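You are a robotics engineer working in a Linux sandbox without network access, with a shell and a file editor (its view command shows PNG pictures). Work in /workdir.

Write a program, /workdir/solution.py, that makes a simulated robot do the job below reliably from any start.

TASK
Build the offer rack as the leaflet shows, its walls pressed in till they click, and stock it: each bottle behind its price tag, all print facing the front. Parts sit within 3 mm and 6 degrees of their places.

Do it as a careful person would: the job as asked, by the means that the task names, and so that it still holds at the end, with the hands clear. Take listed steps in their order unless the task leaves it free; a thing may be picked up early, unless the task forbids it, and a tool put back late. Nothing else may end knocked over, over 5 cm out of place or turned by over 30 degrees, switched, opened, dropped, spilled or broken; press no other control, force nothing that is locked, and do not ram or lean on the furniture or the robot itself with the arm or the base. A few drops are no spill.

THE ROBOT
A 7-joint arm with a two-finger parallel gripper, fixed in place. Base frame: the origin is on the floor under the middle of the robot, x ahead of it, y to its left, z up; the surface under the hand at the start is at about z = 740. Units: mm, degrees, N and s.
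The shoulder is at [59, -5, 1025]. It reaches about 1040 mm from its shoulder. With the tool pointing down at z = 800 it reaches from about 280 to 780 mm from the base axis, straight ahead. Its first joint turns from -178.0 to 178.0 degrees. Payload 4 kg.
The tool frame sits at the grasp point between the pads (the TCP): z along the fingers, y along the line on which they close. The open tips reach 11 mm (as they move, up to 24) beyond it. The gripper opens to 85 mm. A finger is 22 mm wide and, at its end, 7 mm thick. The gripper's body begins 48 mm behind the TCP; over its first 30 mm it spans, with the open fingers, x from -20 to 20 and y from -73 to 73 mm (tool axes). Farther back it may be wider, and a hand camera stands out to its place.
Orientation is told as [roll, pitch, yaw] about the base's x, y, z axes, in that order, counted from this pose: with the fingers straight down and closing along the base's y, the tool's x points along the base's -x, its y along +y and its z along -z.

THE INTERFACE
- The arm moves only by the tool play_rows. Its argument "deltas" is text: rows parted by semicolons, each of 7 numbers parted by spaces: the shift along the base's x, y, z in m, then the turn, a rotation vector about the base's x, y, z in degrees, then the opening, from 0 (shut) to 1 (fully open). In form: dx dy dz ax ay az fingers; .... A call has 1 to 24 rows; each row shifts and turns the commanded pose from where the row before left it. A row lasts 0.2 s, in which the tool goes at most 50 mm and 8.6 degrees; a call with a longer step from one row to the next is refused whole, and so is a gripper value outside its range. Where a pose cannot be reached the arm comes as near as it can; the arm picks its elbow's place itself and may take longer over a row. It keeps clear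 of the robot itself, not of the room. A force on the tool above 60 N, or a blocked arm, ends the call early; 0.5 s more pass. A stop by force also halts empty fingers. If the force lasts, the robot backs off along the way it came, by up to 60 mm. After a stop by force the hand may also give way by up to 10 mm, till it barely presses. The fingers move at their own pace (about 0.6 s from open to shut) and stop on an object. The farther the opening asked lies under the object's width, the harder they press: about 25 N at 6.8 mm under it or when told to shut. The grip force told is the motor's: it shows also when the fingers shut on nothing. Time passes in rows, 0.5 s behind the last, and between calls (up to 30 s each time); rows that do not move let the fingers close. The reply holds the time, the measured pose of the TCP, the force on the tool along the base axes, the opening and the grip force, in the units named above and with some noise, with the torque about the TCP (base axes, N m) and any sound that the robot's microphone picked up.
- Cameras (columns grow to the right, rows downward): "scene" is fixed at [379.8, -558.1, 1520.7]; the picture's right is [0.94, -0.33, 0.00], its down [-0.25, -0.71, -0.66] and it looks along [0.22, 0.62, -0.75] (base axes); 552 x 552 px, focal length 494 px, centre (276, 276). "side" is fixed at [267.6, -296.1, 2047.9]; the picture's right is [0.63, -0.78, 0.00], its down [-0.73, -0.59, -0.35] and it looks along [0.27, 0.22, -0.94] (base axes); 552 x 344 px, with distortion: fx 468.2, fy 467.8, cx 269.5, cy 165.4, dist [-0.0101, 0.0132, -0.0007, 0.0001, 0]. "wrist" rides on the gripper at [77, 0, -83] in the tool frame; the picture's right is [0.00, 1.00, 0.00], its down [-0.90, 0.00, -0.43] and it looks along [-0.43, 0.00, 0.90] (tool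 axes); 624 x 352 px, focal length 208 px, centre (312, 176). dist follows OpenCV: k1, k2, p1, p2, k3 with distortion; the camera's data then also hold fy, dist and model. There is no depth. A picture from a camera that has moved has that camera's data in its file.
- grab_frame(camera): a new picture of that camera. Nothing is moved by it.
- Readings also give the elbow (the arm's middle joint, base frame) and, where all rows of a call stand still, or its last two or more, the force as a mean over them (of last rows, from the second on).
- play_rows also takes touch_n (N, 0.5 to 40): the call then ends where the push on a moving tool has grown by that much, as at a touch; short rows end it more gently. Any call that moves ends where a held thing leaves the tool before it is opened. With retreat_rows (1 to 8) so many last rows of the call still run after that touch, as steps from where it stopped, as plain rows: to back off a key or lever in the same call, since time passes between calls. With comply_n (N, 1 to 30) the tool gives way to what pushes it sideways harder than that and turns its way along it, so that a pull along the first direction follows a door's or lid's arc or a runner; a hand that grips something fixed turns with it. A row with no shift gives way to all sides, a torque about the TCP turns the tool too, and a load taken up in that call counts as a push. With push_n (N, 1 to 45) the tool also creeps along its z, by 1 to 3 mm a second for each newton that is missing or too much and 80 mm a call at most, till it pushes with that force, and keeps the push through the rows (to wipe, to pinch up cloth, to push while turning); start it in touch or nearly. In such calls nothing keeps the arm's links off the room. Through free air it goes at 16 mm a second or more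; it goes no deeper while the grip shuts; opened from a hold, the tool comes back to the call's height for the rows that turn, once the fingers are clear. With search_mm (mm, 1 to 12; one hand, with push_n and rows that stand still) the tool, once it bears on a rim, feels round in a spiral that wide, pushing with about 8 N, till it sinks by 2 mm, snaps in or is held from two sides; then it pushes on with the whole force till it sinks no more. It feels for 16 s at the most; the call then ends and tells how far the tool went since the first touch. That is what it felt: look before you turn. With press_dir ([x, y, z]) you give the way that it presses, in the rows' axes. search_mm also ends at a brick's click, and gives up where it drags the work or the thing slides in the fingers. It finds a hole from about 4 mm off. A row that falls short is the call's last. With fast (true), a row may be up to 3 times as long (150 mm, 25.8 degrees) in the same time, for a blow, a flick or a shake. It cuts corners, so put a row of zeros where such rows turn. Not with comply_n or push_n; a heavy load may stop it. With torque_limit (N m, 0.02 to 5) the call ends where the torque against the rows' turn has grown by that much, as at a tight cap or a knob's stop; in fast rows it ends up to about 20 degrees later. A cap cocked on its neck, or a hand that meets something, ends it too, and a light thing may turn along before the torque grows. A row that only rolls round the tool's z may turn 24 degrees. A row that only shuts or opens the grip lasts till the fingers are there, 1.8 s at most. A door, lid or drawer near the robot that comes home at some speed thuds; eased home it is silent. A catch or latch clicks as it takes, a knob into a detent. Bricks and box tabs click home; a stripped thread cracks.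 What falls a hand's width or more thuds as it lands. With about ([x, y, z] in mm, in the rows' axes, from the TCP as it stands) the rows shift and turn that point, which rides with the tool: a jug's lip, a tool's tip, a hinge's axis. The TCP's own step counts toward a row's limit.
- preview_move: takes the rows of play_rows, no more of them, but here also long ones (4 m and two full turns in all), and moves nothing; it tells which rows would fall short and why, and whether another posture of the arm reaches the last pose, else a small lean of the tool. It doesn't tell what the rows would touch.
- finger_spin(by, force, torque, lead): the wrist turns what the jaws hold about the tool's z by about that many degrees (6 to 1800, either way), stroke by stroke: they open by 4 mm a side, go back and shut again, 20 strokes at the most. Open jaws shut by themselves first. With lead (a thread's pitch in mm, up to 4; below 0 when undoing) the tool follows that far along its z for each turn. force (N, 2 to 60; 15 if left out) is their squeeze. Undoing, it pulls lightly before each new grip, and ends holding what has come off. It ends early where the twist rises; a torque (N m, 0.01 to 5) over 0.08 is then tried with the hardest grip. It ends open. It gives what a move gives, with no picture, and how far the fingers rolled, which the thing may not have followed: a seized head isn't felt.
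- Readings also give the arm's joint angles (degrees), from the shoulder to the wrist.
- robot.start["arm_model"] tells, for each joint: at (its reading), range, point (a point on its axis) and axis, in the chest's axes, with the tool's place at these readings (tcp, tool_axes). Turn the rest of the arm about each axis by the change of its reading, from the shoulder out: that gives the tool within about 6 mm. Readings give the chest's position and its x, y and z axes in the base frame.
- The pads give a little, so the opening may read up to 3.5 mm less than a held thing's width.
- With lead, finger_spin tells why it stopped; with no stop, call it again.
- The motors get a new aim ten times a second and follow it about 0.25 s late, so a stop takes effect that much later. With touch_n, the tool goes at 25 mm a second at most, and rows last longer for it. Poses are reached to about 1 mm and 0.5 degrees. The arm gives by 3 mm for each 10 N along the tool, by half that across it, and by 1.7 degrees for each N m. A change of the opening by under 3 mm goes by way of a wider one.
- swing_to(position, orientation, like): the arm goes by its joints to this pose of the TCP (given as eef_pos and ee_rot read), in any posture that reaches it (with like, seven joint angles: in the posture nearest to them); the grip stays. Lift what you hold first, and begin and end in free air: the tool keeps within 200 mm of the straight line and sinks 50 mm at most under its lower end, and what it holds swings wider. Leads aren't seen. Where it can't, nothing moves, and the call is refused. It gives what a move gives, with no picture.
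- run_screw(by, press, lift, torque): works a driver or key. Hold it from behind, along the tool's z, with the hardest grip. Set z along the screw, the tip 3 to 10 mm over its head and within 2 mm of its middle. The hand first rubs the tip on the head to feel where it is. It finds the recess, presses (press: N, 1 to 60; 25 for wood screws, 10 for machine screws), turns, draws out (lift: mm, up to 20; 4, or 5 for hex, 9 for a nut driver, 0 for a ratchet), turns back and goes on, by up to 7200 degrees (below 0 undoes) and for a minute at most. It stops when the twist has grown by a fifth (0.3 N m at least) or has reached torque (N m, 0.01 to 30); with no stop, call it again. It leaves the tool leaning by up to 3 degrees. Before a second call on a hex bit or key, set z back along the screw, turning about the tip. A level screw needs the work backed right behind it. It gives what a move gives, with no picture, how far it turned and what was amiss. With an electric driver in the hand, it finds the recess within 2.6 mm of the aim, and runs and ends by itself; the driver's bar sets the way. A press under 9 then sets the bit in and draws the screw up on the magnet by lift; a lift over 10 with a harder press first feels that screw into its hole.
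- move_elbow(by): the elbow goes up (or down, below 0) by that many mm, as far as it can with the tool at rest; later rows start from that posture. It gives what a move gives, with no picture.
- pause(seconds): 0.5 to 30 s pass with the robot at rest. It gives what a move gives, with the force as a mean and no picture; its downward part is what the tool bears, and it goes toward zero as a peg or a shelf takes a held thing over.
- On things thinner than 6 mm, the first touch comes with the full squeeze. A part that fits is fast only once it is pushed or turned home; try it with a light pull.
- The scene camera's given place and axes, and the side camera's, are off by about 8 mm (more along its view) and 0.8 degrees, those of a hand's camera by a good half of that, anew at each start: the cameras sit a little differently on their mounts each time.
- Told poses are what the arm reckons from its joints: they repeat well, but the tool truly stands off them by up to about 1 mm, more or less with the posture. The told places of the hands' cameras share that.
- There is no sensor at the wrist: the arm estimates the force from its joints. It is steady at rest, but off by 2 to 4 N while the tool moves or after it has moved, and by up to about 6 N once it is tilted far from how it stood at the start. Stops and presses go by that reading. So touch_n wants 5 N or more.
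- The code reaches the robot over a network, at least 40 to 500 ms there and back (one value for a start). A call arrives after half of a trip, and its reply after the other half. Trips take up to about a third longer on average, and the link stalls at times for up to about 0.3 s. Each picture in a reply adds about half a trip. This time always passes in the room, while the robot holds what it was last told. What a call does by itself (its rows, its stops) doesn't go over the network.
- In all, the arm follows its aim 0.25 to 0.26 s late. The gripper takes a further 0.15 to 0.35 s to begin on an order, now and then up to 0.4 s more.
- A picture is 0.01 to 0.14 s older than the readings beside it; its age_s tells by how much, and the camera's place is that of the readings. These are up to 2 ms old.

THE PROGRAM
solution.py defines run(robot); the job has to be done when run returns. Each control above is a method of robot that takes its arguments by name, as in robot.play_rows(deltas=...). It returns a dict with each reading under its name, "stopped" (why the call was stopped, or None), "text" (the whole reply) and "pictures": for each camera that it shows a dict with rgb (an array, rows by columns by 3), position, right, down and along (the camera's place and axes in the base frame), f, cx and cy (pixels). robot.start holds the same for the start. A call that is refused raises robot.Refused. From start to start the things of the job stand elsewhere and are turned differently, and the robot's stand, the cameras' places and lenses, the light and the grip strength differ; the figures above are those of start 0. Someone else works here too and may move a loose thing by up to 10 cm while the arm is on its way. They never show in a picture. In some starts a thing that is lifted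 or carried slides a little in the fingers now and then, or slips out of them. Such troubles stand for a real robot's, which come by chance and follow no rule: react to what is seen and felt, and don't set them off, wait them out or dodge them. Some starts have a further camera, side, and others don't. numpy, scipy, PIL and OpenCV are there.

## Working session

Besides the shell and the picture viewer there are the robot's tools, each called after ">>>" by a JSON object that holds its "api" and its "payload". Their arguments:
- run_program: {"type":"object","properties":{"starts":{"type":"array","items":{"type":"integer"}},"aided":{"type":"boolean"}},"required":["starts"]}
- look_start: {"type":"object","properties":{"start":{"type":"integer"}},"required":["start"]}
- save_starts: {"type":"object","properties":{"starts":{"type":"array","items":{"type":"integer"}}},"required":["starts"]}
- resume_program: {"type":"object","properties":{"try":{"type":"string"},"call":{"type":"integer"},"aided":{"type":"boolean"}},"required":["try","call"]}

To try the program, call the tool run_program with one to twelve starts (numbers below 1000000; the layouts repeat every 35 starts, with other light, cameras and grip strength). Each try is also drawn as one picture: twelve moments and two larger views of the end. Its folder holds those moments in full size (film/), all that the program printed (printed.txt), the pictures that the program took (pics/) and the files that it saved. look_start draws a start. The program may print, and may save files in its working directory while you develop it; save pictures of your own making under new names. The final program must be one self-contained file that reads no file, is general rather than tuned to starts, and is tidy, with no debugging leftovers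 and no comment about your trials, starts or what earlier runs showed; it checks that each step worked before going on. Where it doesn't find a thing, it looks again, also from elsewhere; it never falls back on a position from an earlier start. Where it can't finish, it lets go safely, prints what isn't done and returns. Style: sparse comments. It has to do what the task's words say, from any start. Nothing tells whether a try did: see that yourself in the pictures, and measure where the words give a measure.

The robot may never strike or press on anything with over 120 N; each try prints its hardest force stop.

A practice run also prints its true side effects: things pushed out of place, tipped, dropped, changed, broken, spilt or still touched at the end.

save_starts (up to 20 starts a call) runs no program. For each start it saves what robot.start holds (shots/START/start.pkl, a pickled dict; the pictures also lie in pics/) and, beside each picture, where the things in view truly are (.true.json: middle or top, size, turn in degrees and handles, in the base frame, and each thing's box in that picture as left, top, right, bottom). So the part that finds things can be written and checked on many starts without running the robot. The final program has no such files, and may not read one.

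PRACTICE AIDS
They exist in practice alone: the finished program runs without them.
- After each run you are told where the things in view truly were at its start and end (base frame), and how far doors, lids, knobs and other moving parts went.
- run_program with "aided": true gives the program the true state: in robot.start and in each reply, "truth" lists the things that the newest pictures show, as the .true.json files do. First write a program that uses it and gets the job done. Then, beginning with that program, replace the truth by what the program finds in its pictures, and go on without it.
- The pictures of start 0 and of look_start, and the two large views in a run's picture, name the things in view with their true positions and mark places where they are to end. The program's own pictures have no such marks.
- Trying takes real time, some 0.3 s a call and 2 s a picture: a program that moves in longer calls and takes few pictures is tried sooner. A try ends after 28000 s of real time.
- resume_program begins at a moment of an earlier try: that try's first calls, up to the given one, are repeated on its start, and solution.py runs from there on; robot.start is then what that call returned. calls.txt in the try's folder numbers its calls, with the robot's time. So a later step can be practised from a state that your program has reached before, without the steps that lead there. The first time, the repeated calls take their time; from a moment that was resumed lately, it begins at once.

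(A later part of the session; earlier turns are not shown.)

```bash
cd /workdir && cat src/d3_world.py
```

```text
# ---------------------------------------------------------------- what stands where

CELL = 6.0
GROUND = np.dstack([*np.mgrid[200:1250:CELL, -650:900:CELL], np.full((175, 259), TABLE)])
STOCK = Counter({HEADER: 1, LUTEIN: 2, IRON: 2, FENCE: 1, DIVIDER: 3, LUTEIN_TAG: 1, IRON_TAG: 1})
SURE, LIKELY, PRESENT = 0.55, 0.38, 0.3


def cells_under(points):
    return tuple(np.clip((points[..., k] - GROUND[0, 0, k]) / CELL + 0.5, 0, GROUND.shape[k] - 1).astype(int) for k in (0, 1))


def table_top(views):
    """The table, and which cells of the ground it covers."""
    wood = np.zeros(GROUND.shape[:2])
    for view in views:
        row, column, clear = view.index(*view.project(GROUND))
        wood += clear * view.odds[WOOD, row, column]
    wood = cv2.morphologyEx(np.uint8(wood > 0.8), cv2.MORPH_OPEN, np.ones((3, 3)))
    _, pieces, stats, _ = cv2.connectedComponentsWithStats(wood)
    outline = cv2.convexHull(cv2.findNonZero(np.uint8(pieces == 1 + stats[1:, cv2.CC_STAT_AREA].argmax())))
    outline = cv2.approxPolyDP(outline, 1, True)
    table = Thing(Table(GROUND[outline[:, 0, 1], outline[:, 0, 0]]), HERE)
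    return table, cv2.fillConvexPoly(np.zeros_like(wood), outline, 1) > 0


def sightings(shape, backdrops, table, limit):
    """Points over the table where several views show the shape's colour and nothing known has it."""
    heights = np.array([5, 17, 30, 45, 62, 82, 104, 150.0])
    points = GROUND[table] + heights[:, None, None] * UP
    votes, seen = np.zeros((2, *points.shape[:2]))
    for backdrop in backdrops:
        view = backdrop.view
        known = backdrop.known[shape.colour]
        colour = view.odds[shape.colour] * ~known
        pixels, depth = view.project(points)
        row, column, clear = view.index(pixels, depth)
        clear &= (backdrop.depth[row // 2, column // 2] > depth - 3) & ~known[row, column]
        votes += clear * cv2.dilate(colour, np.ones((5, 5)))[row, column]
        seen += clear
    votes /= seen + 1.5
    best, level = np.zeros((2, *table.shape))
    best[table], level[table] = votes.max(0), heights[votes.argmax(0)]
    own, wide = (cv2.GaussianBlur(best, (0, 0), shape.radius / CELL * share) for share in (0.25, 1.0))
    best = (best > 0.42) * (1 + best + own - wide)
    while best.any() and limit:
        cell = np.unravel_index(best.argmax(), best.shape)
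        yield GROUND[cell] + level[cell] * UP
        best[np.linalg.norm(GROUND - GROUND[cell], axis=2) < 0.55 * shape.radius + 12] = 0
        limit -= 1


def scatter(shape, point, rest, number):
    """Random poses that put a patch of the shape's colour at the point, or over it if it is to rest so."""
    points, _, paints = shape.patches
    if rest:
        R = rot(2, RANDOM.uniform(0, 360, number)) @ rest.R
    else:
        R = Rotation.from_quat(RANDOM.normal(size=(number, 4))).as_matrix()
    p = point - np.einsum("nij,nj->ni", R, RANDOM.choice(points[paints == shape.colour], number))
    if rest:
        p[:, 2] = rest.p[2]
    return Pose(p, R)


def clutter(backdrops, things, table):
    """The height to which each cell is taken by something unknown. The blur round known things does not count."""
    halos, maps = [(cKDTree(thing.skin), 11 if thing.shape is LEAFLET else 22) for thing in things], []
    for backdrop in backdrops:
        odds = backdrop.view.odds[:, ::2, ::2]
        free = odds[WOOD] + odds[FLOOR] + (backdrop.paint > WOOD) * np.take_along_axis(odds, backdrop.paint[None], 0)[0]
        rim = cv2.morphologyEx(np.uint8(backdrop.paint + 1), cv2.MORPH_GRADIENT, np.ones((3, 3))) > 0
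        maps.append((cv2.erode(free, np.ones((2, 2))), rim))
    height = np.zeros(table.shape)
    for z in range(4, 290, 12):
        cells = cv2.dilate(np.uint8(height >= z - 24), np.ones((3, 3))).astype(bool) & table if z > 24 else table
        points = GROUND[cells] + z * UP
        taken, seen = np.zeros((2, len(points)))
        for backdrop, (free, rim) in zip(backdrops, maps):
            pixels, depth = backdrop.view.project(points)
            row, column, clear = backdrop.view.index(pixels, depth)
            at = row // 2, column // 2
            clear &= (backdrop.depth[at] > depth + 2) & ~rim[at]
            taken += clear * (1 - free[at])
            seen += clear
        taken = taken > 0.62 * seen + 0.6
        for skin, width in halos:
            taken[taken] = skin.query(points[taken], distance_upper_bound=width)[0] > width
        height[cells] = np.where(taken, z + 8, height[cells])
    return height


class World:
    def __init__(self):
        self.things, self.plinth = [], None
        self.tint = self.mount = self.table = self.top = None
        self.clutter = np.zeros((1, 3))
        self.room = np.zeros(GROUND.shape[:2])

    @property
    def seated(self):
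        return [thing for thing in self.things if thing.place]

    @property
    def loose(self):
        return [thing for thing in self.things if not thing.place and thing.shape not in (PLINTH, LEAFLET)]

    @property
    def pedestals(self):
        return [thing for thing in self.loose if isinstance(thing.shape, Bottle) and thing.upright and thing.pose.p[2] < TABLE + 5]

    def part_at(self, place):
        return next((thing for thing in self.seated if np.linalg.norm(thing.place.p - place.p) < 8), None)

    def place_near(self, thing, distance, angle):
        """The open place that this thing stands at, to within so many mm and degrees, or None."""
        for shape, place in STEPS:
            if shape is thing.shape and self.part_at(place) in (None, thing):
                for way in ways(shape, place):
                    if thing.pose.near(self.plinth.pose @ way, distance, angle):
                        return way
        return None

    def over_rack(self, point, margin=0):
        return box_distance_each(self.plinth.pose.local(point[None]))[0] <= margin

    def others(self, *skip):
        return [thing for thing in self.things if thing not in skip]

    def scene(self, *skip):
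        return [self.table, *self.others(*skip)]

    def backdrops(self, views, *skip):
        return [Backdrop(view, self.scene(*skip)) for view in views]

    def obstacles(self, *skip):
        return np.vstack([self.clutter] + [thing.skin for thing in self.others(*skip)])

    def bare_table(self, margin):
        """Points of the table that lie this far from its edge and from anything unknown."""
        return GROUND[::2, ::2][self.room[::2, ::2] > margin][:, :2]

    def in_working_space(self, point):
        """It lies over the table, or between the table and the robot."""
        corners = np.vstack([self.table.shape.outline, SHOULDER[:2]])
        return cv2.pointPolygonTest(cv2.convexHull(corners.astype(np.float32)), point[:2].tolist(), False) > 0

    def move_rack(self, pose):
        motion = pose @ self.plinth.pose.inverse()
        for thing in self.seated:
            thing.pose = motion @ thing.pose
        self.plinth.pose = pose

    def view(self, picture, tool, gap):
        view = View(picture, tool, gap, self.tint, self.mount)
        self.tint = view.tint
        return view

    # ------------------------------------------------------------ finding

    def supports(self, point):
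        """The levels on which something seen at this point may rest."""
        levels = [TABLE]
        for thing in self.things:
            if thing is self.plinth and self.over_rack(point, 15):
                levels += [TABLE + PLINTH_TOP, TABLE + SEAT]
            elif isinstance(thing.shape, Bottle) and thing.upright and np.hypot(*(thing.pose.p - point)[:2]) < 70:
                levels += [thing.pose.p[2] + Bottle.height]
        return levels

    def find(self, shape, views, guesses=(), levels=None, area=True):
        """The likeliest further thing of this shape in the views, or None. One that has stayed put is favoured."""
        backdrops = self.backdrops(views)
        sure, thing = self.best_fit(shape, backdrops, [guess.pose for guess in guesses if not guess.askew], LEVEL)
        sure += 0.15 * (sure > LIKELY) + 0.15 * (sure > 0.15 and not levels and self.over_rack(thing.middle))
        if sure < 0.75:
            points = list(sightings(shape, backdrops, self.top & area, 20))
            starts = [scatter(shape, point, rest.raised(level), 1500 if shape.radius > 100 else 500)
                      for point in points for rest, level in product(shape.rests(), levels or self.supports(point))]
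            sure, thing = max((sure, thing), self.best_fit(shape, backdrops, starts, LEVEL), key=lambda fit: fit[0])
        if sure < SURE and not levels:
            starts = [scatter(shape, point, None, 3000) for point in points] + [guess.pose for guess in (*guesses, thing) if guess]
            sure_askew, askew = self.best_fit(shape, backdrops, starts, FREE)
            if sure_askew > sure + 0.08:
                sure, thing = sure_askew, askew
        return thing if sure > LIKELY else None

    def best_fit(self, shape, backdrops, starts, freedom):
        middle, views = shape.height / 2 * UP, [backdrop.view for backdrop in backdrops]
        freedom = freedom * np.repeat([max(shape.radius / 60, 0.6), 1], 3)
        rough = [search(shape.patches, backdrops, start, freedom, (7, 4), middle) for start in starts]
        rough = [Thing(shape, pose, askew=freedom.all()) for score, pose in rough if score > 0]
        rough.sort(key=lambda thing: -quality(backdrops, thing))
        fits, tried = [(0, None)], []
        for thing in rough:
            if len(tried) < 10 and not any(thing.pose.near(other, 8, 20) for other in tried):
                tried.append(thing.pose)
                spreads = (6, 4, 3, 2, 1.2) if freedom.all() else (3, 1.5)
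                thing.pose = search(shape.patches, backdrops, thing.pose, freedom, spreads, middle)[1]
                refine(views, [thing], self.scene(), 4 * freedom)
                if self.could_be(thing):
                    fits.append((quality(backdrops, thing), thing))
        return max(fits, key=lambda fit: fit[0])

    def could_be(self, thing, *skip):
        """It rests on something and reaches into nothing."""
        skin = thing.skin
        gaps = {other: other.shape.distance(other.pose.local(skin)).min() for other in self.others(*skip)}
        if gaps.get(self.plinth, 1) < 0:
            gaps[self.plinth] = min(gaps[self.plinth] + FOOT, 0)
        gaps[self.table] = thing.pose.apply(thing.shape.corners)[:, 2].min() - TABLE
        rests = self.plinth not in gaps or any(gap < 7 for other, gap in gaps.items() if other.shape not in (LEAFLET, HEADER))
        return rests and min(gaps.values()) > -6 and self.table.shape.inland(thing.middle) > 6

    def find_plinth(self, views, seated):
        """The plinth's pose, or None. While it is bare, only its pockets tell it from a sheet, and its front."""
        shape, found = Rack(seated) if seated else PLINTH, []
        if self.plinth:
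            before = Thing(shape, self.plinth.pose)
            seen, _, wood = self.tally(views, before)
            around = np.linalg.norm(GROUND - before.pose.p, axis=2) < 200
            moved = wood > 0.03 * seen and self.find(shape, views, [before], [TABLE], around)
            found += [moved] if moved else [before] * bool(wood < 0.2 * seen)
        else:
            for _ in range(2):
                self.things += filter(None, [self.find(shape, views, levels=[TABLE])])
            found, self.things = self.things, []
        if seated or not found:
            return found[0].pose if found else None
        turned = [Thing(PLINTH, thing.pose @ flat(0, 0, turn, 0)) for thing in found for turn in (0, 90, 180, 270)]
        for way in turned:
            refine(views, [way], self.scene(), 4 * LEVEL)
        backdrops, before = self.backdrops(views), self.plinth.pose if self.plinth else HERE
        return max(turned, key=lambda way: pocket_contrast(backdrops, way) + 0.5 * way.pose.near(before, 200, 45)).pose

    def find_all(self, views):
        """Find everything anew; returns the shapes of which one is missing."""
        before, seated, self.things = self.things, self.seated, []
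        self.table, self.top = table_top(views)
        pose = self.find_plinth(views, seated)
        if pose is None:
            self.things = before
            return [PLINTH]
        self.plinth = self.plinth or Thing(PLINTH, pose)
        self.things += [self.plinth, *seated]
        self.move_rack(pose)
        for _ in range(2):
            leaflets = [thing for thing in before if thing.shape is LEAFLET]
            self.things += filter(None, [self.find(LEAFLET, views, leaflets, [TABLE])])
        if self.mount is None:
            self.calibrate(views)
        self.track_rack(views)
        self.things = self.others(*(thing for thing in seated if self.absent(views, thing)))
        rack = [self.plinth, *self.seated]
        missing = list((STOCK - Counter(thing.shape for thing in rack)).elements())
        # What bears or hides a part may be known only the second time round.
        for shape in missing + list(STOCK):
            guesses = [thing for thing in before if thing.shape is shape and thing not in rack]
            if shape in missing and (thing := self.find(shape, views, guesses)):
                self.things.append(thing)
                missing.remove(shape)
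        self.track_rack(views)
        for thing in self.others(*rack):
            refine(views, [thing], self.scene(thing), 3 * thing.freedom)
            self.turn_by_label(views, thing)
        height = clutter(self.backdrops(views), self.things, self.top)
        self.clutter = np.vstack([GROUND[0, :1], *(GROUND[height > z] + (z + 4) * UP for z in range(4, 290, 12))])
        well_seen = sum(view.index(*view.project(GROUND))[2] for view in views) > 1
        self.room = CELL * cv2.distanceTransform(np.uint8(self.top & well_seen & (height == 0)), cv2.DIST_L2, 5)
        return missing

    def calibrate(self, views):
        """Solve for the camera's seat on its mount together with the plinth's pose."""
        mount, plinth = np.zeros(6), self.plinth
        if self.mount:
            mount = HERE.step_to(self.mount)
        for reach in (9, 7, 5, 4, 3, 2, 2):
            rows = []
            for view in views:
                outline = Outline(Backdrop(view, self.scene(plinth)), plinth)
                if len(outline.points):
                    by_camera = -outline.leverage(view.camera.p) @ np.kron(np.eye(2), view.camera.R)
                    rows.append(np.c_[by_camera, outline.leverage(plinth.middle), np.transpose(outline.match(reach))])
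            rows = np.vstack(rows)
            spread = np.r_[3, 3, 6, 0.5, 0.5, 0.5, 10 * LEVEL]
            step = solve(rows[:, :12], rows[:, 12], rows[:, 13], spread, reach / 4, np.r_[mount, np.zeros(6)])
            mount += step[:6]
            self.mount = HERE.stepped(mount)
            self.move_rack(about(plinth.middle, step[6:]) @ plinth.pose)
            for view in views:
                view.remount(self.mount)

    # ------------------------------------------------------------ keeping track

    def track_rack(self, views):
        """Follow the rack through a small shift; False if it is not there."""
        plinth, before = self.plinth, self.plinth.pose
        rack = [plinth] + [thing for thing in self.seated if thing.shape.clicks]
        refine(views, rack, self.scene(*rack), 3 * LEVEL, (6, 3.5, 2, 2))
        for thing in self.seated:
            if thing not in rack:
                thing.pose = plinth.pose @ before.inverse() @ thing.pose
        whole = Thing(Rack(rack[1:]), plinth.pose)
        seen, right, wood = sum(backdrop.tally(whole) for backdrop in self.backdrops(views, *rack))
        return right - 2 * wood >= 0.53 * seen

    def refit(self, backdrops, thing, trial):
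        """The trial thing moved to its best fit close by, and the quality of that."""
        shape, spreads = trial.shape, (3, 3, 2, 2, 1.5, 1) if trial.askew else (3, 2, 2, 1.2)
        _, trial.pose = search(shape.patches, backdrops, trial.pose, trial.freedom, spreads, shape.height / 2 * UP)
        refine([backdrop.view for backdrop in backdrops], [trial], self.scene(thing), 3 * trial.freedom)
        if isinstance(shape, Bottle):
            trial.pose = trial.pose @ flat(0, 0, (trial.pose.inverse() @ thing.pose).yaw, 0)
        return quality(backdrops, trial), trial

    def track(self, views, thing):
        """Follow a loose thing through a small shift; False if it is not there."""
        shape, backdrops = thing.shape, self.backdrops(views, thing)
        trials = [replace(thing)]
        if isinstance(shape, Plate) and not thing.place:
            if self.place_near(thing, 5, 10):
                trials.append(replace(thing, pose=thing.pose.raised(FOOT)))
            if shape.panel:
                trials.append(replace(thing, pose=thing.pose @ HALF_TURN))
        if thing.askew:
            trials += [level for level in thing.levelled() if self.could_be(level, thing)]
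        sure, fit = max((self.refit(backdrops, thing, trial) for trial in trials), key=lambda fit: fit[0] - 0.04 * fit[1].askew)
        if sure < SURE + 0.05:
            sure_askew, askew = self.refit(backdrops, thing, replace(fit, askew=True))
            if sure_askew > sure + 0.1 and not askew.pose.near(fit.pose, 4, 5) and self.could_be(askew, thing):
                sure, fit = sure_askew, askew
        seen, _, wood = backdrops[-1].tally(fit) / shape.area
        there = sure > (PRESENT if self.over_rack(thing.middle) else LIKELY) and wood < 0.3 * seen + 0.08
        if there:
            thing.pose, thing.askew = fit.pose, fit.askew
        return there

    def turn_by_label(self, views, thing):
        """Take a standing bottle's turn from its label; False if too little of that is seen to be sure."""
        if not (isinstance(thing.shape, Bottle) and thing.upright) or thing.place:
            return True
        turn, fit = read_label(self.backdrops(views, thing), thing, 0.2 * self.over_rack(thing.middle))
        if fit > (SURE if abs(turn) < 12 else LIKELY):
            thing.pose = thing.pose @ flat(0, 0, turn, 0)
        return fit > SURE

    def tally(self, views, thing):
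        """The shares of the thing's surface that are in sight, that show its paint and that show wood."""
        return sum(backdrop.tally(thing) for backdrop in self.backdrops(views, thing)) / thing.shape.area

    def absent(self, views, thing):
        """A bottle of the rack does not show where it should."""
        seen, right, _ = self.tally(views, thing)
        return isinstance(thing.shape, Bottle) and right < 0.3 * (seen - 0.05)

    def vanished(self, views, *skip):
        """The things in whose place the views show bare table."""
        tallies = {thing: self.tally(views, thing) for thing in self.others(*skip)}
        return [thing for thing, (seen, _, wood) in tallies.items() if wood > 0.6 * seen + 0.08 and not self.track(views, thing)]
```

```bash
cd /workdir && cat src/g_job.py
```

```text
# ---------------------------------------------------------------- the job

# Survey poses: distance and bearing from the base, height, turn about the tool, outward tilt.
SURVEY = ((450, 17, 1060, -28, 0), (450, 48, 1060, -28, 0), (450, -14, 1060, -28, 0),
          (690, -6, 1070, 180, 12), (690, 18, 1070, 180, 12), (690, 42, 1070, 180, 12))
WIDER_SURVEY = ((600, 60, 1060, -90, 0), (600, 32, 1060, -90, 0), (600, 4, 1060, -90, 0),
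                (520, -28, 1060, -90, 0), (400, 0, 1040, 180, -8), (400, 38, 1040, 180, -8))
TRIES = 44


def survey_pose(distance, heading, height, turn, tilt):
    return Pose(rot(2, heading) @ (distance, 0, height), rot(2, heading) @ rot(1, -tilt) @ rot(2, turn) @ TOOL_DOWN)


def poses_over_plinth(world):
    """The plinth seen with the hand turned four ways tells how the camera sits on its mount."""
    middle = world.plinth.pose.p
    frame, route = flat(*middle[:2], bearing(middle)), Route(world.obstacles(), 85)
    for turn, x, y in ((180, -40, -50), (90, 0, -10), (-90, -80, 20), (-25, -30, 60)):
        poses = (frame @ Pose(np.array([x - tilt, y, height]), rot(1, -tilt) @ rot(2, turn) @ TOOL_DOWN)
                 for height, tilt in product((170, 215, 260), (8, 25, -10)))
        yield from islice((pose for pose in poses if posture(pose)[0] < 4 and route.clearance(pose) > 30), 1)


class Job:
    def __init__(self, robot):
        self.robot, self.arm, self.world = robot, Arm(robot), World()
        self.lost, self.calibrated, self.doubts, self.alarms = True, False, [], []
        self.tries, self.placings, self.misses = Counter(), Counter(), defaultdict(lambda: np.zeros(3))
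        self.errors = Mishap, robot.Refused, ValueError, IndexError

    def travel(self, goal, then=None):
        self.arm.travel(goal, self.world, then)

    # ------------------------------------------------------------ looking

    def look(self):
        picture = self.robot.grab_frame(camera="wrist")["pictures"]["wrist"]
        return self.world.view(picture, self.arm.pose, self.arm.opening)

    def views_from(self, poses):
        for pose in poses:
            try:
                self.travel(pose)
            except Mishap:
                continue
            self.arm.grip(85)
            yield self.look()

    def survey(self):
        """Find everything from high up, and from further places if something is missing."""
        world = self.world
        views = self.doubts + list(self.views_from(survey_pose(*place) for place in SURVEY))
        if not views or world.find_all(views):
            views += self.views_from(survey_pose(*place) for place in WIDER_SURVEY)
            if not views or PLINTH in world.find_all(views):
                raise Mishap("the plinth was not found")
        if not self.calibrated:
            views += self.views_from(poses_over_plinth(world))
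            world.calibrate(views)
            world.find_all(views)
            self.calibrated = True

    def confirm(self, views, thing):
        """Measure the thing afresh, and make sure that nothing else in sight has been moved."""
        world = self.world
        gone = world.vanished(views[-1:], self.arm.part)
        if world.over_rack(thing.middle) and not world.track_rack(views):
            gone.append(world.plinth)
        if thing is not world.plinth and not world.track(views, thing):
            gone.append(thing)
        for lost in gone:
            # An alarm that two surveys have not borne out is not heeded again.
            if sum(shape is lost.shape and np.linalg.norm(point - lost.middle) < 10 for shape, point in self.alarms) < 2:
                self.alarms.append((lost.shape, lost.middle))
                self.doubts = self.doubts[-1:] + views[-1:] * (self.arm.part is None)
                raise Mishap(f"the {lost.shape.name} is not where it was")

    def examine(self, thing, near):
        """Measure a thing from two sides, or from more till its label has been read."""
        views = []
        for view in self.views_from(islice(viewpoints(self.world, thing, near), 5)):
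            views.append(view)
            if len(views) > 1:
                self.confirm(views, thing)
                if self.world.turn_by_label(views, thing):
                    break
        return views

    # ------------------------------------------------------------ handling

    def take(self, part, pick, views):
        """Close the fingers on the part."""
        arm, planned = self.arm, part.pose
        away = UP if part.upright else -pick.entry.R[:, 2]
        arm.grip(pick.gap)
        self.travel(pick.entry.shifted(HOVER * away), pick.closing)
        self.confirm(views + [self.look()], part)
        entry, closing = (part.pose @ planned.inverse() @ pose for pose in (pick.entry, pick.closing))
        if not arm.near(entry.shifted(HOVER * away), 8, 10):
            raise Mishap(f"the {part.shape.name} has shifted")
        self.doubts = []
        arm.go(entry.shifted(HOVER * away))
        stages, force = ((15, -5), 5) if pick.by_foot else ((15, 0), 9)
        if arm.approach(entry, stages, force, away) > 5:
            arm.withdraw(HOVER, away)
            raise Mishap(f"the fingers met something above the {part.shape.name}")
        if pick.closing is not pick.entry:
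            arm.slide(closing, 6)
        width = FOOT if pick.by_foot else part.shape.width
        arm.grip(min(width + 7, pick.gap))
        arm.grip(0)
        if not arm.holding(width):
            arm.grip(pick.gap)
            arm.withdraw(HOVER, away)
            raise Mishap(f"the fingers missed the {part.shape.name}")
        hold = pick.hold @ Pose(closing.local(arm.pose.p) * (1, 0, 1), np.eye(3))
        arm.part, arm.hold, arm.width, arm.origin, part.askew = part, hold, width, part.pose, False

    def let_go(self, pose, gap, away=UP):
        arm = self.arm
        arm.part.pose, arm.part = pose, None
        arm.grip(gap)
        arm.withdraw(HOVER, away)

    def stand(self, rest, pedestal=None):
        """Stand the held part on the table or on a bottle's cap."""
        arm, world = self.arm, self.world
        goal = rest @ arm.hold
        self.travel(goal.raised(30 if pedestal else HOVER), goal)
        if arm.approach(goal, (22, -35), 5) > arm.part.shape.bite + 2:
            world.clutter = np.vstack([world.clutter, rest.apply(arm.part.shape.skin)])
            arm.withdraw(20)
            raise Mishap(f"something is in the way of the {arm.part.shape.name}")
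        self.let_go(rest, arm.width + 13, -goal.R[:, 2] if pedestal else UP)

    def drag(self, part, move):
        """Press on a lying part with the shut fingers and pull it along."""
        arm, touch = self.arm, move.pick.entry
        arm.grip(0)
        self.travel(touch.raised(HOVER), touch)
        arm.approach(touch, (10, -25), 5)
        arm.slide(arm.aim.shifted(move.stroke), 7, push_n=8, press_dir=[0, 0, -1])
        arm.aim, part.pose = arm.pose, move.goal
        arm.withdraw(HOVER)

    def carry_to(self, place):
        """Bring the held part over its place in the rack."""
        arm, world, shape = self.arm, self.world, self.arm.part.shape
        goal = world.plinth.pose @ place @ arm.hold
        front = -world.plinth.pose.R[:, 1] * (shape.lift > HOVER)
        for distance in (22, 14, 7, 0):
            wait = goal.raised(shape.lift).shifted(distance * front)
            if posture(goal, wait)[0] < posture(goal)[0] + 6:
                break
        self.travel(wait, goal)
        self.confirm([self.look()], world.plinth)
        arm.go((world.plinth.pose @ place @ arm.hold).raised(shape.lift))

    def put(self, place):
        """Lower the held part into its place and let go of it there."""
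        arm, part = self.arm, self.arm.part
        shape, pose = part.shape, self.world.plinth.pose @ place
        goal = pose @ arm.hold
        arm.clicked = False
        if isinstance(shape, Bottle):
            home = arm.approach(goal, (22, 6, -12), 6) < shape.bite + 1
        else:
            home = self.insert(goal, shape)
        if not home:
            arm.slide(goal.raised(shape.lift + SAG), 8)
            raise Mishap(f"the {shape.name} did not go into its place")
        self.let_go(pose, shape.release_gap)
        part.place = place if shape.clicks else None

    def insert(self, goal, shape):
        """Feel a foot into its pocket, and press a wall till it clicks; False if it does not go home."""
        arm = self.arm
        stages, too_high = (FOOT + 16, FOOT + 3, -6), FOOT + SAG + 5
        height = arm.approach(goal, stages, 7)
        if height > too_high and shape is DIVIDER and self.dab(goal, height):
            height = arm.approach(goal, stages, 7)
        if arm.clicked or height > too_high:
            return arm.clicked
        within = height < FOOT / 2
        if not within and shape is HEADER:
            within = self.dab(goal, height)
        if not (within or arm.clicked):
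            within = "sank" in arm.press(14 if shape.clicks else 9, search_mm=4) or arm.pose.p[2] - goal.p[2] < FOOT / 2
        if not shape.clicks or arm.clicked:
            return within or arm.clicked
        for force in (14, 20, 26) if within else ():
            if not arm.clicked:
                arm.press(force)
        arm.press(2)
        return arm.clicked or arm.resists_pull()

    def dab(self, goal, rim):
        """Try points round the aim till the wall gets past the rim: rubbed about, it would only tilt."""
        arm = self.arm
        for radius, heading in product((1.8, 3.4), (90, 270, 0, 180, 45, 225, 135, 315)):
            spot = goal.shifted(self.world.plinth.pose.R @ rot(2, heading) @ (radius, 0, 0))
            arm.slide(goal.raised(rim + 7), 4)
            if arm.approach(spot, (rim + 5, rim - 14), 7) < rim - 4.5 or arm.clicked:
                return True
        return False

    def put_away(self):
        """Free the hand: stand the part on bare table, or else put it back, or else down right here."""
        arm = self.arm
        for last_resort in (False, False, True):
            try:
                if arm.part:
                    self.stand(not last_resort and rest_for(self.world, arm.part, arm.hold)[1] or arm.origin)
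            except self.errors as mishap:
                print(mishap)
        if arm.part:
            arm.approach(arm.aim, (-400,), 5)
            self.let_go(arm.part.pose, arm.width + 13)

    def shift_plinth(self):
        """Slide the plinth nearer if some place on it is beyond the arm."""
        arm, world = self.arm, self.world
        shift = plan_shift(world)
        if shift is None:
            return
        hold, gap, width, there = shift
        arm.grip(gap)
        self.travel((world.plinth.pose @ hold).raised(75), world.plinth.pose @ hold)
        self.confirm([self.look()], world.plinth)
        grip = world.plinth.pose @ hold
        arm.go(grip.raised(30))
        if arm.approach(grip, (12, 0), 8) < 3:
            arm.grip(0)
            if arm.holding(width):
                arm.slide(there @ hold, 5)
                world.move_rack(there)
            arm.grip(gap)
        arm.withdraw(75)
        self.confirm([self.look()], world.plinth)

    # ------------------------------------------------------------ the steps

    def choose(self, shape, place):
        """The part to work on, and the hand's likely pose at it. One that is under way comes first."""
        world = self.world
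        parts = [thing for thing in world.loose if thing.shape is shape]
        if not parts:
            raise Mishap(f"no {shape.name} was found")
        for part in parts:
            if world.over_rack(part.middle) or part.pose.p[2] > TABLE + 60:
                return part, self.arm.aim
        move, part = min(((plan_move(world, part, place), part) for part in parts), key=lambda option: option[0].cost)
        return part, move.pick.entry if move.pick else self.arm.aim

    def accept(self, part, placings):
        """Take a tag or bottle as done if it is seen in its place. Each correction allows it a little more."""
        if isinstance(part.shape, Bottle):
            part.place = self.world.place_near(part, min(1.7 + 0.2 * placings, 2.6), min(2.6 + 0.4 * placings, 5))
        elif not part.shape.clicks:
            part.place = self.world.place_near(part, 4, 8)
        return part.place

    def perform(self, part, move, views):
        arm, world = self.arm, self.world
        if not move.pick:
            raise Mishap(f"the {part.shape.name} cannot be reached")
        if move.stroke is not None:
            return self.drag(part, move)
        self.take(part, move.pick, views)
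        if not move.nudge:
            arm.withdraw(HOVER)
            if not move.place:
                return self.stand(move.goal, move.pedestal)
            self.carry_to(move.place)
        elif not arm.resists_pull():
            arm.slide((world.plinth.pose @ move.place @ arm.hold).raised(max(6, part.pose.p[2] - move.goal.p[2])), 2, touch_n=8)
        self.put(move.place)

    def advance(self, shape, place):
        """Bring a part one move nearer to this place, or else clear the way for it."""
        world = self.world
        part, near = self.choose(shape, place)
        views = self.examine(part, near)
        if views and self.accept(part, self.placings[place]):
            return
        move = plan_move(world, part, place)
        if move.pedestal:
            self.examine(move.pedestal, move.pick.entry)
            move = plan_move(world, part, place)
        for thing, plan in clearings(world, part) if move.cost >= HOPELESS else ():
            if (clearing := plan()).cost < HOPELESS:
                views = self.examine(thing, clearing.pick.entry)
                return self.perform(thing, plan(), views)
        if move.nudge and isinstance(shape, Bottle):
            if self.placings[place] > 1:
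                self.misses[place] += 0.7 * (world.plinth.pose.local(part.pose.p) - move.place.p) * (1, 1, 0)
            move = replace(move, place=move.place.shifted(-self.misses[place].clip(-2, 2)))
        self.perform(part, move, views)
        self.placings[place] += bool(move.place)

    def recover(self):
        """Free the hand and find everything again."""
        if self.world.things:
            self.put_away()
            self.arm.withdraw(25)
        self.survey()
        self.lost = False
        if all(thing.upright and not self.world.over_rack(thing.middle) for thing in self.world.loose):
            self.shift_plinth()

    def open_steps(self):
        return [(shape, place) for shape, place in STEPS if not self.world.part_at(place)]

    def complete(self):
        """Work through the open steps in their order; False if one of them will not succeed."""
        while steps := self.open_steps():
            self.tries[steps[0]] += 1
            if self.tries[steps[0]] > TRIES:
                return False
            try:
                self.recover() if self.lost else self.advance(*steps[0])
            except self.errors as mishap:
                print(mishap)
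                self.lost = True
        return True

    def check(self, part):
        """Look at a tag or bottle once more, and take it as loose again if it has been put out of place."""
        try:
            self.examine(part, self.arm.aim)
            self.accept(part, TRIES)
        except self.errors as mishap:
            print(mishap)
            part.place, self.lost = None, True

    def run(self):
        for shape, place in STEPS:
            if self.complete() and not shape.clicks:
                self.check(self.world.part_at(place))
        self.complete()
        try:
            self.put_away()
            self.travel(survey_pose(*SURVEY[0]))
        except self.errors as mishap:
            print(mishap)
        missing = [shape.name for shape, _ in self.open_steps()]
        print("Not in place: " + ", ".join(missing) if missing else "The rack is built and stocked.")


def run(robot):
    Job(robot).run()
```

```bash
cd /workdir && cat src/a_geometry.py src/b_shapes.py
```

```text
"""Build and stock the offer rack, guided by the wrist camera. Units: mm, degrees, N."""
from collections import Counter, defaultdict
from dataclasses import dataclass, replace
from functools import cached_property, lru_cache, partial, reduce
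from heapq import heappop, heappush
from itertools import count, islice, pairwise, product
from operator import attrgetter, itemgetter

import cv2
import numpy as np
from scipy.ndimage import gaussian_filter1d, maximum_filter1d
from scipy.spatial import ConvexHull, cKDTree
from scipy.spatial.transform import Rotation

TABLE = 740.0
UP = np.array([0.0, 0.0, 1.0])
TOOL_DOWN = np.diag([-1.0, 1.0, -1.0])


def wrap(angle, period=360):
    return (angle + period / 2) % period - period / 2


def rot(axis, angle):
    c, s = np.cos(np.radians(angle)), np.sin(np.radians(angle))
    i, j = (axis + 1) % 3, (axis + 2) % 3
    m = np.zeros(np.shape(angle) + (3, 3))
    m[..., axis, axis] = 1
    m[..., i, i] = m[..., j, j] = c
    m[..., j, i], m[..., i, j] = s, -s
    return m


def unit(v):
    return v / (np.linalg.norm(v, axis=-1, keepdims=True) + 1e-9)


def bearing(v):
    return float(np.degrees(np.arctan2(v[1], v[0])))


def roll_pitch_yaw(R):
    yaw = bearing(R[:, 0])
    rest = rot(2, -yaw) @ R
    return [bearing((rest[1, 1], -rest[1, 2])), bearing((rest[0, 0], -rest[2, 0])), yaw]


@dataclass(frozen=True, eq=False)
class Pose:
    p: np.ndarray
    R: np.ndarray

    def __matmul__(self, other):
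        return Pose(self.p + self.R @ other.p, self.R @ other.R)

    def inverse(self):
        return Pose(-self.R.T @ self.p, self.R.T)

    def apply(self, points):
        return points @ self.R.T + self.p

    def local(self, points):
        return (points - self.p) @ self.R

    def shifted(self, by):
        return Pose(self.p + by, self.R)

    def raised(self, by):
        return self.shifted(by * UP)

    def step_to(self, other):
        turn = Rotation.from_matrix(other.R @ self.R.T).as_rotvec(degrees=True)
        return np.r_[other.p - self.p, turn]

    def near(self, other, distance, angle):
        step = self.step_to(other)
        return np.linalg.norm(step[:3]) < distance and np.linalg.norm(step[3:]) < angle

    def stepped(self, step):
        return Pose(self.p + step[:3], Rotation.from_rotvec(step[3:], degrees=True).as_matrix() @ self.R)

    @property
    def yaw(self):
        return bearing(self.R[:, 0])

    @property
    def lean(self):
        return float(np.degrees(np.arccos(min(1.0, abs(self.R[2, 2])))))


def flat(x, y, yaw, z=TABLE):
    return Pose(np.array([x, y, z], float), rot(2, yaw))



HERE = flat(0, 0, 0, 0)


def dot(a, b):
    return (a * b).sum(-1)


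def sheet(corner, u, v, step):
    """Points that cover the parallelogram spanned by u and v."""
    a, b = (np.linspace(0, 1, int(np.linalg.norm(w) / step) + 2) for w in (u, v))
    return (np.add(corner, a[:, None, None] * u) + b[:, None] * v).reshape(-1, 3)


def ring(radius, z, sides=32):
    return radius * rot(2, np.arange(sides) * 360 / sides)[:, :, 0] + z * UP


class Solid:
    """The convex hull of some corners."""

    def __init__(self, corners):
        self.hull = ConvexHull(np.array(list(corners), float))
        self.corners = self.hull.points
        self.planes = np.unique(self.hull.equations.round(4) + 0.0, axis=0).astype(np.float32)

    def hit(self, eye, rays):
        """How far along each ray the solid begins (inf: it is missed)."""
        slope = self.planes[:, :3] @ rays.T.astype(np.float32) + np.float32(1e-9)
        reach = -(self.planes @ np.r_[eye, 1]).astype(np.float32)[:, None] / slope
        enter, leave = np.where(slope < 0, reach, -np.inf).max(0), np.where(slope > 0, reach, np.inf).min(0)
        return np.where((enter < leave) & (enter > 0), enter, np.inf)

    def distance(self, points):
        """About how far outside the points lie; negative within."""
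        return (points @ self.planes[:, :3].T + self.planes[:, 3]).max(-1)

    def creases(self):
        """The ends of each edge and the normals of its two faces."""
        hull = self.hull
        for k, others in enumerate(hull.neighbors):
            for j, other in enumerate(others):
                normals = hull.equations[[k, other], :3]
                if other > k and normals[0] @ normals[1] < 0.9999:
                    yield *self.corners[np.delete(hull.simplices[k], j)], *normals


def box(low, high):
    return Solid(product(*zip(low, high)))


# ---------------------------------------------------------------- the parts
# A part's frame stands under its middle, with x along its length and the print facing -y.

WOOD, FLOOR, WHITE, RED, BLUE, DARK, PURPLE, YELLOW, OTHER = range(9)
FOOT = 10.0
PLINTH_TOP = 22.0
BESIDE_CAP = 36.0


class Shape:
    period, edge_step, creases_show, clicks = 360, 4.0, False, False

    def paint(self, points):
        return np.full(len(points), self.colour)

    def rests(self):
        """The ways in which it can stand or lie on a level surface."""
        return HERE,

    def lines(self):
        for solid in self.solids:
            yield from solid.creases()

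    def distance(self, points):
        return np.min([solid.distance(points) for solid in self.solids], 0)

    @cached_property
    def corners(self):
        return np.vstack([solid.corners for solid in self.solids])

    @cached_property
    def patches(self):
        """Points spread over the surface, in no order, with their outward areas and their paint."""
        facets = np.vstack([solid.corners[solid.hull.simplices] for solid in self.solids])
        normals = np.vstack([solid.hull.equations[:, :3] for solid in self.solids])
        areas = np.linalg.norm(np.cross(facets[:, 1] - facets[:, 0], facets[:, 2] - facets[:, 0]), axis=1) / 2
        k = np.arange(1, 521)
        facet = np.searchsorted(np.cumsum(areas), k * 0.819173 % 1 * areas.sum())
        a, b = np.sqrt(k * 0.671044 % 1), k * 0.549700 % 1
        points = np.einsum("ij,jik->jk", np.array([1 - a, a * b, a * (1 - b)]), facets[facet])
        plain = (self.distance(points + 0.3 * normals[facet]) > 0) & (self.paint(points) != OTHER)
        return points[plain], normals[facet[plain]] * areas.sum() / len(k), self.paint(points[plain])

    @cached_property
    def area(self):
        return np.linalg.norm(self.patches[1], axis=1).sum()

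    @cached_property
    def edges(self):
        """Points along the edges, each with the edge's direction and the normals on its two sides."""
        found = []
        for start, end, a, b in self.lines():
            steps = max(1, round(np.linalg.norm(end - start) / self.edge_step))
            found += [(start + (k + 0.5) / steps * (end - start), unit(end - start), a, b) for k in range(steps)]
        return np.array(found).transpose(1, 0, 2)


class Plate(Shape):
    """A wall or a price tag: a thin plate on a wider foot."""

    def __init__(self, name, colour, length, height, thick, foot, bite, chamfer=0, panel=None):
        self.name, self.colour, self.panel = name, colour, panel
        self.length, self.height, self.thick, self.foot = length, height, thick, foot
        self.bite, self.chamfer = bite, chamfer
        self.period = 360 if panel else 180
        self.clicks = length > 100
        self.radius = length / 2
        self.edge_step = min(length / 20, 4.0)
        self.width = thick
        self.open_gap, self.lift = 22, 62 if chamfer else 42
        self.release_gap = 14 if self.clicks else 8
        outline = (self.radius, FOOT), (self.radius, height - chamfer), (self.radius - chamfer, height)
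        self.solids = (Solid((sx * x, sy * thick / 2, z) for (x, z), sx, sy in product(outline, (-1, 1), (-1, 1))),
                       box((-foot[0] / 2, -foot[1] / 2, 0), (foot[0] / 2, foot[1] / 2, FOOT + 0.2)))
        face = sheet((-length / 2, 0, FOOT), (length, 0, 0), (0, 0, height - FOOT), 6)
        face = face[length / 2 - abs(face[:, 0]) + height - face[:, 2] >= chamfer - 1]
        top = sheet((-foot[0] / 2, -foot[1] / 2, FOOT), (foot[0], 0, 0), (0, foot[1], 0), 8)
        side = np.array([0, thick / 2, 0])
        self.skin = np.vstack([face + side, face - side, top, top * (1, 1, 0)])

    def paint(self, points):
        colour, top = self.panel or (self.colour, 0)
        x, y, z = points.T
        printed = (y < 0.1 - self.thick / 2) & (z > FOOT + 1) & (abs(x) < self.radius - 1)
        title = printed & (abs(x) < 0.65 * self.radius) & (z < self.height - 1) & bool(self.panel)
        return np.where(printed & (z < top), colour, np.where(title, OTHER, self.colour))

    def rests(self):
        tilt = 90 + np.degrees(np.arctan2((self.foot[1] - self.thick) / 2, self.height - FOOT))
        lying = Pose(np.array([0, self.height / 2, self.foot[1] / 2 + 1]), rot(0, tilt))
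        return (HERE, lying, lying @ HALF_TURN)[:3 if self.panel else 2]

    def holds(self):
        """Tool poses in the part's frame, each with a measure of how poor a hold it is."""
        offsets = (0, -12, 12, -25, 25, -38, 38) if self.clicks else (0, -10, 10)
        for flip, tilt, x in product((0, 180), range(-64, 65, 8), offsets):
            if abs(x) > self.foot[0] / 2 - 9:
                continue
            R = rot(1, tilt) @ rot(2, flip) @ TOOL_DOWN
            tip = np.array([x + 9 * R[0, 2], 0, self.height - self.bite + 11 * abs(R[2, 0])])
            tool = Pose(tip - tip_reach(self.thick) * R[:, 2], R)
            if hand_clearance(tool, self.open_gap, self.skin, first=3) > 6:
                yield tool, (tilt / 26) ** 2 + (x / 22) ** 2

    def foot_holds(self):
        """Holds across the height of the foot for a plate that lies, each with a measure of how poor it is."""
        end = min(self.foot[0] / 2 + 2, BESIDE_CAP)
        for side, x, flip, skew in product((1, -1), (end, -end), (0, 180), (0, 20, -20) if self.length > 120 else (0,)):
            R = rot(2, skew) @ rot(0, -90 * side) @ rot(2, flip) @ TOOL_DOWN
            tip = np.array([x, side * (self.thick / 2 + 11 * abs(R[0, 2])), FOOT / 2])
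            yield Pose(tip - tip_reach(FOOT) * R[:, 2], R), abs(skew) / 8


class Bottle(Shape):
    height, radius = 85.0, 24.5
    width, open_gap, release_gap, lift, bite = 40, 60, 47, 94, 18
    body = (23.5, 0), (24.5, 3), (24.5, 62), (23, 65), (19, 67)
    cap = (19.2, 67), (19.2, 85)
    solids = tuple(Solid(np.vstack([ring(r, z) for r, z in profile])) for profile in (body, cap))
    skin = np.vstack([ring(24.5, z, 24) for z in range(0, 61, 10)] + [ring(r, z, 24) for r, z in (*cap, (20, 76), (10, 85))])

    def __init__(self, name, colour, title):
        self.name, self.colour = name, colour
        # The label's light print: from and to which angle and height, and how light.
        self.blocks = ((-title, title, 40, 52, 0.9), (-46, 46, 28, 36, 0.6), (-32, 32, 19, 24, 0.5),
                       (-160, -75, 19, 51, 0.2), (71, 119, 19, 51, 0.2), (129, 176, 17, 41, 1.0))

    def rests(self):
        lying = Pose(np.array([0, self.height / 2, self.radius]), rot(0, 90))
        return HERE, lying

    def paint(self, points):
        bands = np.array([WHITE, YELLOW, self.colour, WHITE, YELLOW, self.colour])
        return bands[np.searchsorted((5, 15, 55, 67.5, 74), points[:, 2])]

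    def holds(self):
        for turn, tilt in product(range(0, 360, 15), range(-50, 91, 10)):
            R = rot(2, turn) @ rot(1, tilt) @ TOOL_DOWN
            higher = 2 * abs(R[2, 0])
            yield Pose((78 + higher) * UP - (tip_reach(self.width) - 11 + higher) * R[:, 2], R), min((tilt / 20) ** 2, abs(tilt) / 14)


class Plinth(Shape):
    name, colour, edge_step, creases_show = "plinth", WHITE, 7.0, True
    size, height, radius = (152.0, 172.0), PLINTH_TOP, 115.0
    pockets = ((0, 63.5, 111.2, 23.2), (0, -48, 111.2, 13.2),
               (-59, 7.5, 13.2, 77.4), (0, 7.5, 13.2, 77.4), (59, 7.5, 13.2, 77.4),
               (-29.5, -69.2, 41.2, 13.2), (29.5, -69.2, 41.2, 13.2))
    solids = box((-76, -86, 0), (76, 86, PLINTH_TOP)),
    skin = sheet((-76, -86, PLINTH_TOP), (152, 0, 0), (0, 172, 0), 8)

    def lines(self):
        yield from super().lines()
        for x, y, width, depth in self.pockets:
            rim = np.array([(x + a * width / 2, y + b * depth / 2, PLINTH_TOP) for a, b in ((-1, -1), (1, -1), (1, 1), (-1, 1))])
            for start, end in zip(rim, np.roll(rim, 1, 0)):
                yield start, end, UP, UP


class Rack(Shape):
    """The plinth together with what has been put on it."""
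    name, colour, edge_step = "rack", WHITE, 7.0
    height, radius, skin = Plinth.height, Plinth.radius, Plinth.skin

    def __init__(self, parts):
        parts = Thing(PLINTH, HERE, HERE), *parts
        self.pieces = [(part.shape, part.place, solid) for part in parts for solid in part.shape.solids]
        self.solids = [Solid(place.apply(solid.corners)) for _, place, solid in self.pieces]

    def paint(self, points):
        nearest = np.argmin([solid.distance(points) for solid in self.solids], 0)
        return np.choose(nearest, [shape.paint(place.local(points)) for shape, place, _ in self.pieces])


class Leaflet(Shape):
    """The leaning board on its base sheet; its frame stands under the middle of its lower edge."""
    name, colour, edge_step = "leaflet", WHITE, 10.0
    height, radius = 265.0, 250.0
    solids = (Solid((x, y, z) for x in (-210, 210) for y, z in ((0, 2), (4, 0), (152, 265), (156, 263))),
              box((-210, 2, 0), (210, 190, 3)))
    skin = np.vstack([sheet((-210, 0, 0), (420, 0, 0), (0, 152, 265), 10),
                      sheet((-210, 190, 0), (420, 0, 0), (0, -38, 265), 20)])


class Table(Shape):
    name, colour = "table", WOOD

    def __init__(self, outline):
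        self.solids = Solid(np.vstack([outline - 0.5 * UP, outline - 20 * UP])),
        self.outline = cv2.convexHull(outline[:, :2].astype(np.float32))[:, 0]

    def inland(self, point):
        """How far the point lies within the edge."""
        return cv2.pointPolygonTest(self.outline, point[:2].tolist(), True)


PLINTH, LEAFLET = Plinth(), Leaflet()
HEADER = Plate("header board", RED, 128, 188, 3, (110, 22), bite=42, panel=(WHITE, 132))
FENCE = Plate("front fence", BLUE, 128, 44, 4, (110, 12), bite=28)
DIVIDER = Plate("divider", DARK, 105, 56, 4, (76.4, 12), bite=33, chamfer=16)
IRON_TAG = Plate("iron price tag", RED, 54, 36, 3, (40, 12), bite=21, panel=(YELLOW, 26.5))
LUTEIN_TAG = Plate("lutein price tag", PURPLE, 54, 36, 3, (40, 12), bite=21, panel=(YELLOW, 26.5))
IRON, LUTEIN = Bottle("iron bottle", RED, 26), Bottle("lutein bottle", PURPLE, 38)

# The leaflet's steps, each with its place in the plinth's frame.
SEAT = PLINTH_TOP - FOOT
STEPS = (
    (HEADER, flat(0, 63.5, 0, SEAT)),
    (FENCE, flat(0, -48, 0, SEAT)),
    (DIVIDER, flat(0, 7.5, 90, SEAT)),
    (DIVIDER, flat(-59, 7.5, 90, SEAT)),
    (DIVIDER, flat(59, 7.5, 90, SEAT)),
    (IRON_TAG, flat(-29.5, -69.2, 0, SEAT)),
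    (LUTEIN_TAG, flat(29.5, -69.2, 0, SEAT)),
    (IRON, flat(-29.5, 34.5, 0, PLINTH_TOP)),
    (IRON, flat(-29.5, -19.5, 0, PLINTH_TOP)),
    (LUTEIN, flat(29.5, 34.5, 0, PLINTH_TOP)),
    (LUTEIN, flat(29.5, -19.5, 0, PLINTH_TOP)),
)
HALF_TURN = flat(0, 0, 180, 0)

# The shifts and turns, along the base's axes, in which a pose may be unknown.
LEVEL, FREE = np.array([1, 1, 0, 0, 0, 1.0]), np.ones(6)


@dataclass(eq=False)
class Thing:
    shape: Shape
    pose: Pose
    place: Pose = None
    askew: bool = False

    @property
    def skin(self):
        return self.pose.apply(self.shape.skin)

    @property
    def upright(self):
        return not self.askew and self.pose.R[2, 2] > 0.99

    @property
    def freedom(self):
        round_about = isinstance(self.shape, Bottle) and self.upright
        return FREE if self.askew else LEVEL * (1, 1, 1, 1, 1, not round_about)

    @property
    def middle(self):
        return self.pose.apply(self.shape.height / 2 * UP)

    def levelled(self):
        """The thing as it would be if it had sunk into each of its rests on the table."""
        for rest in self.shape.rests():
            axis = 0 if rest is HERE else 2
            level = Thing(self.shape, flat(0, 0, bearing(self.pose.R[:, axis]) - bearing(rest.R[:, axis])) @ rest)
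            yield replace(level, pose=level.pose.shifted((self.middle - level.middle) * (1, 1, 0)))


def ways(shape, pose):
    """The poses that look the same as this one."""
    return [pose, pose @ HALF_TURN] if shape.period == 180 else [pose]


@lru_cache(maxsize=None)
def holds(shape):
    return sorted(shape.holds(), key=lambda hold: hold[1])
```

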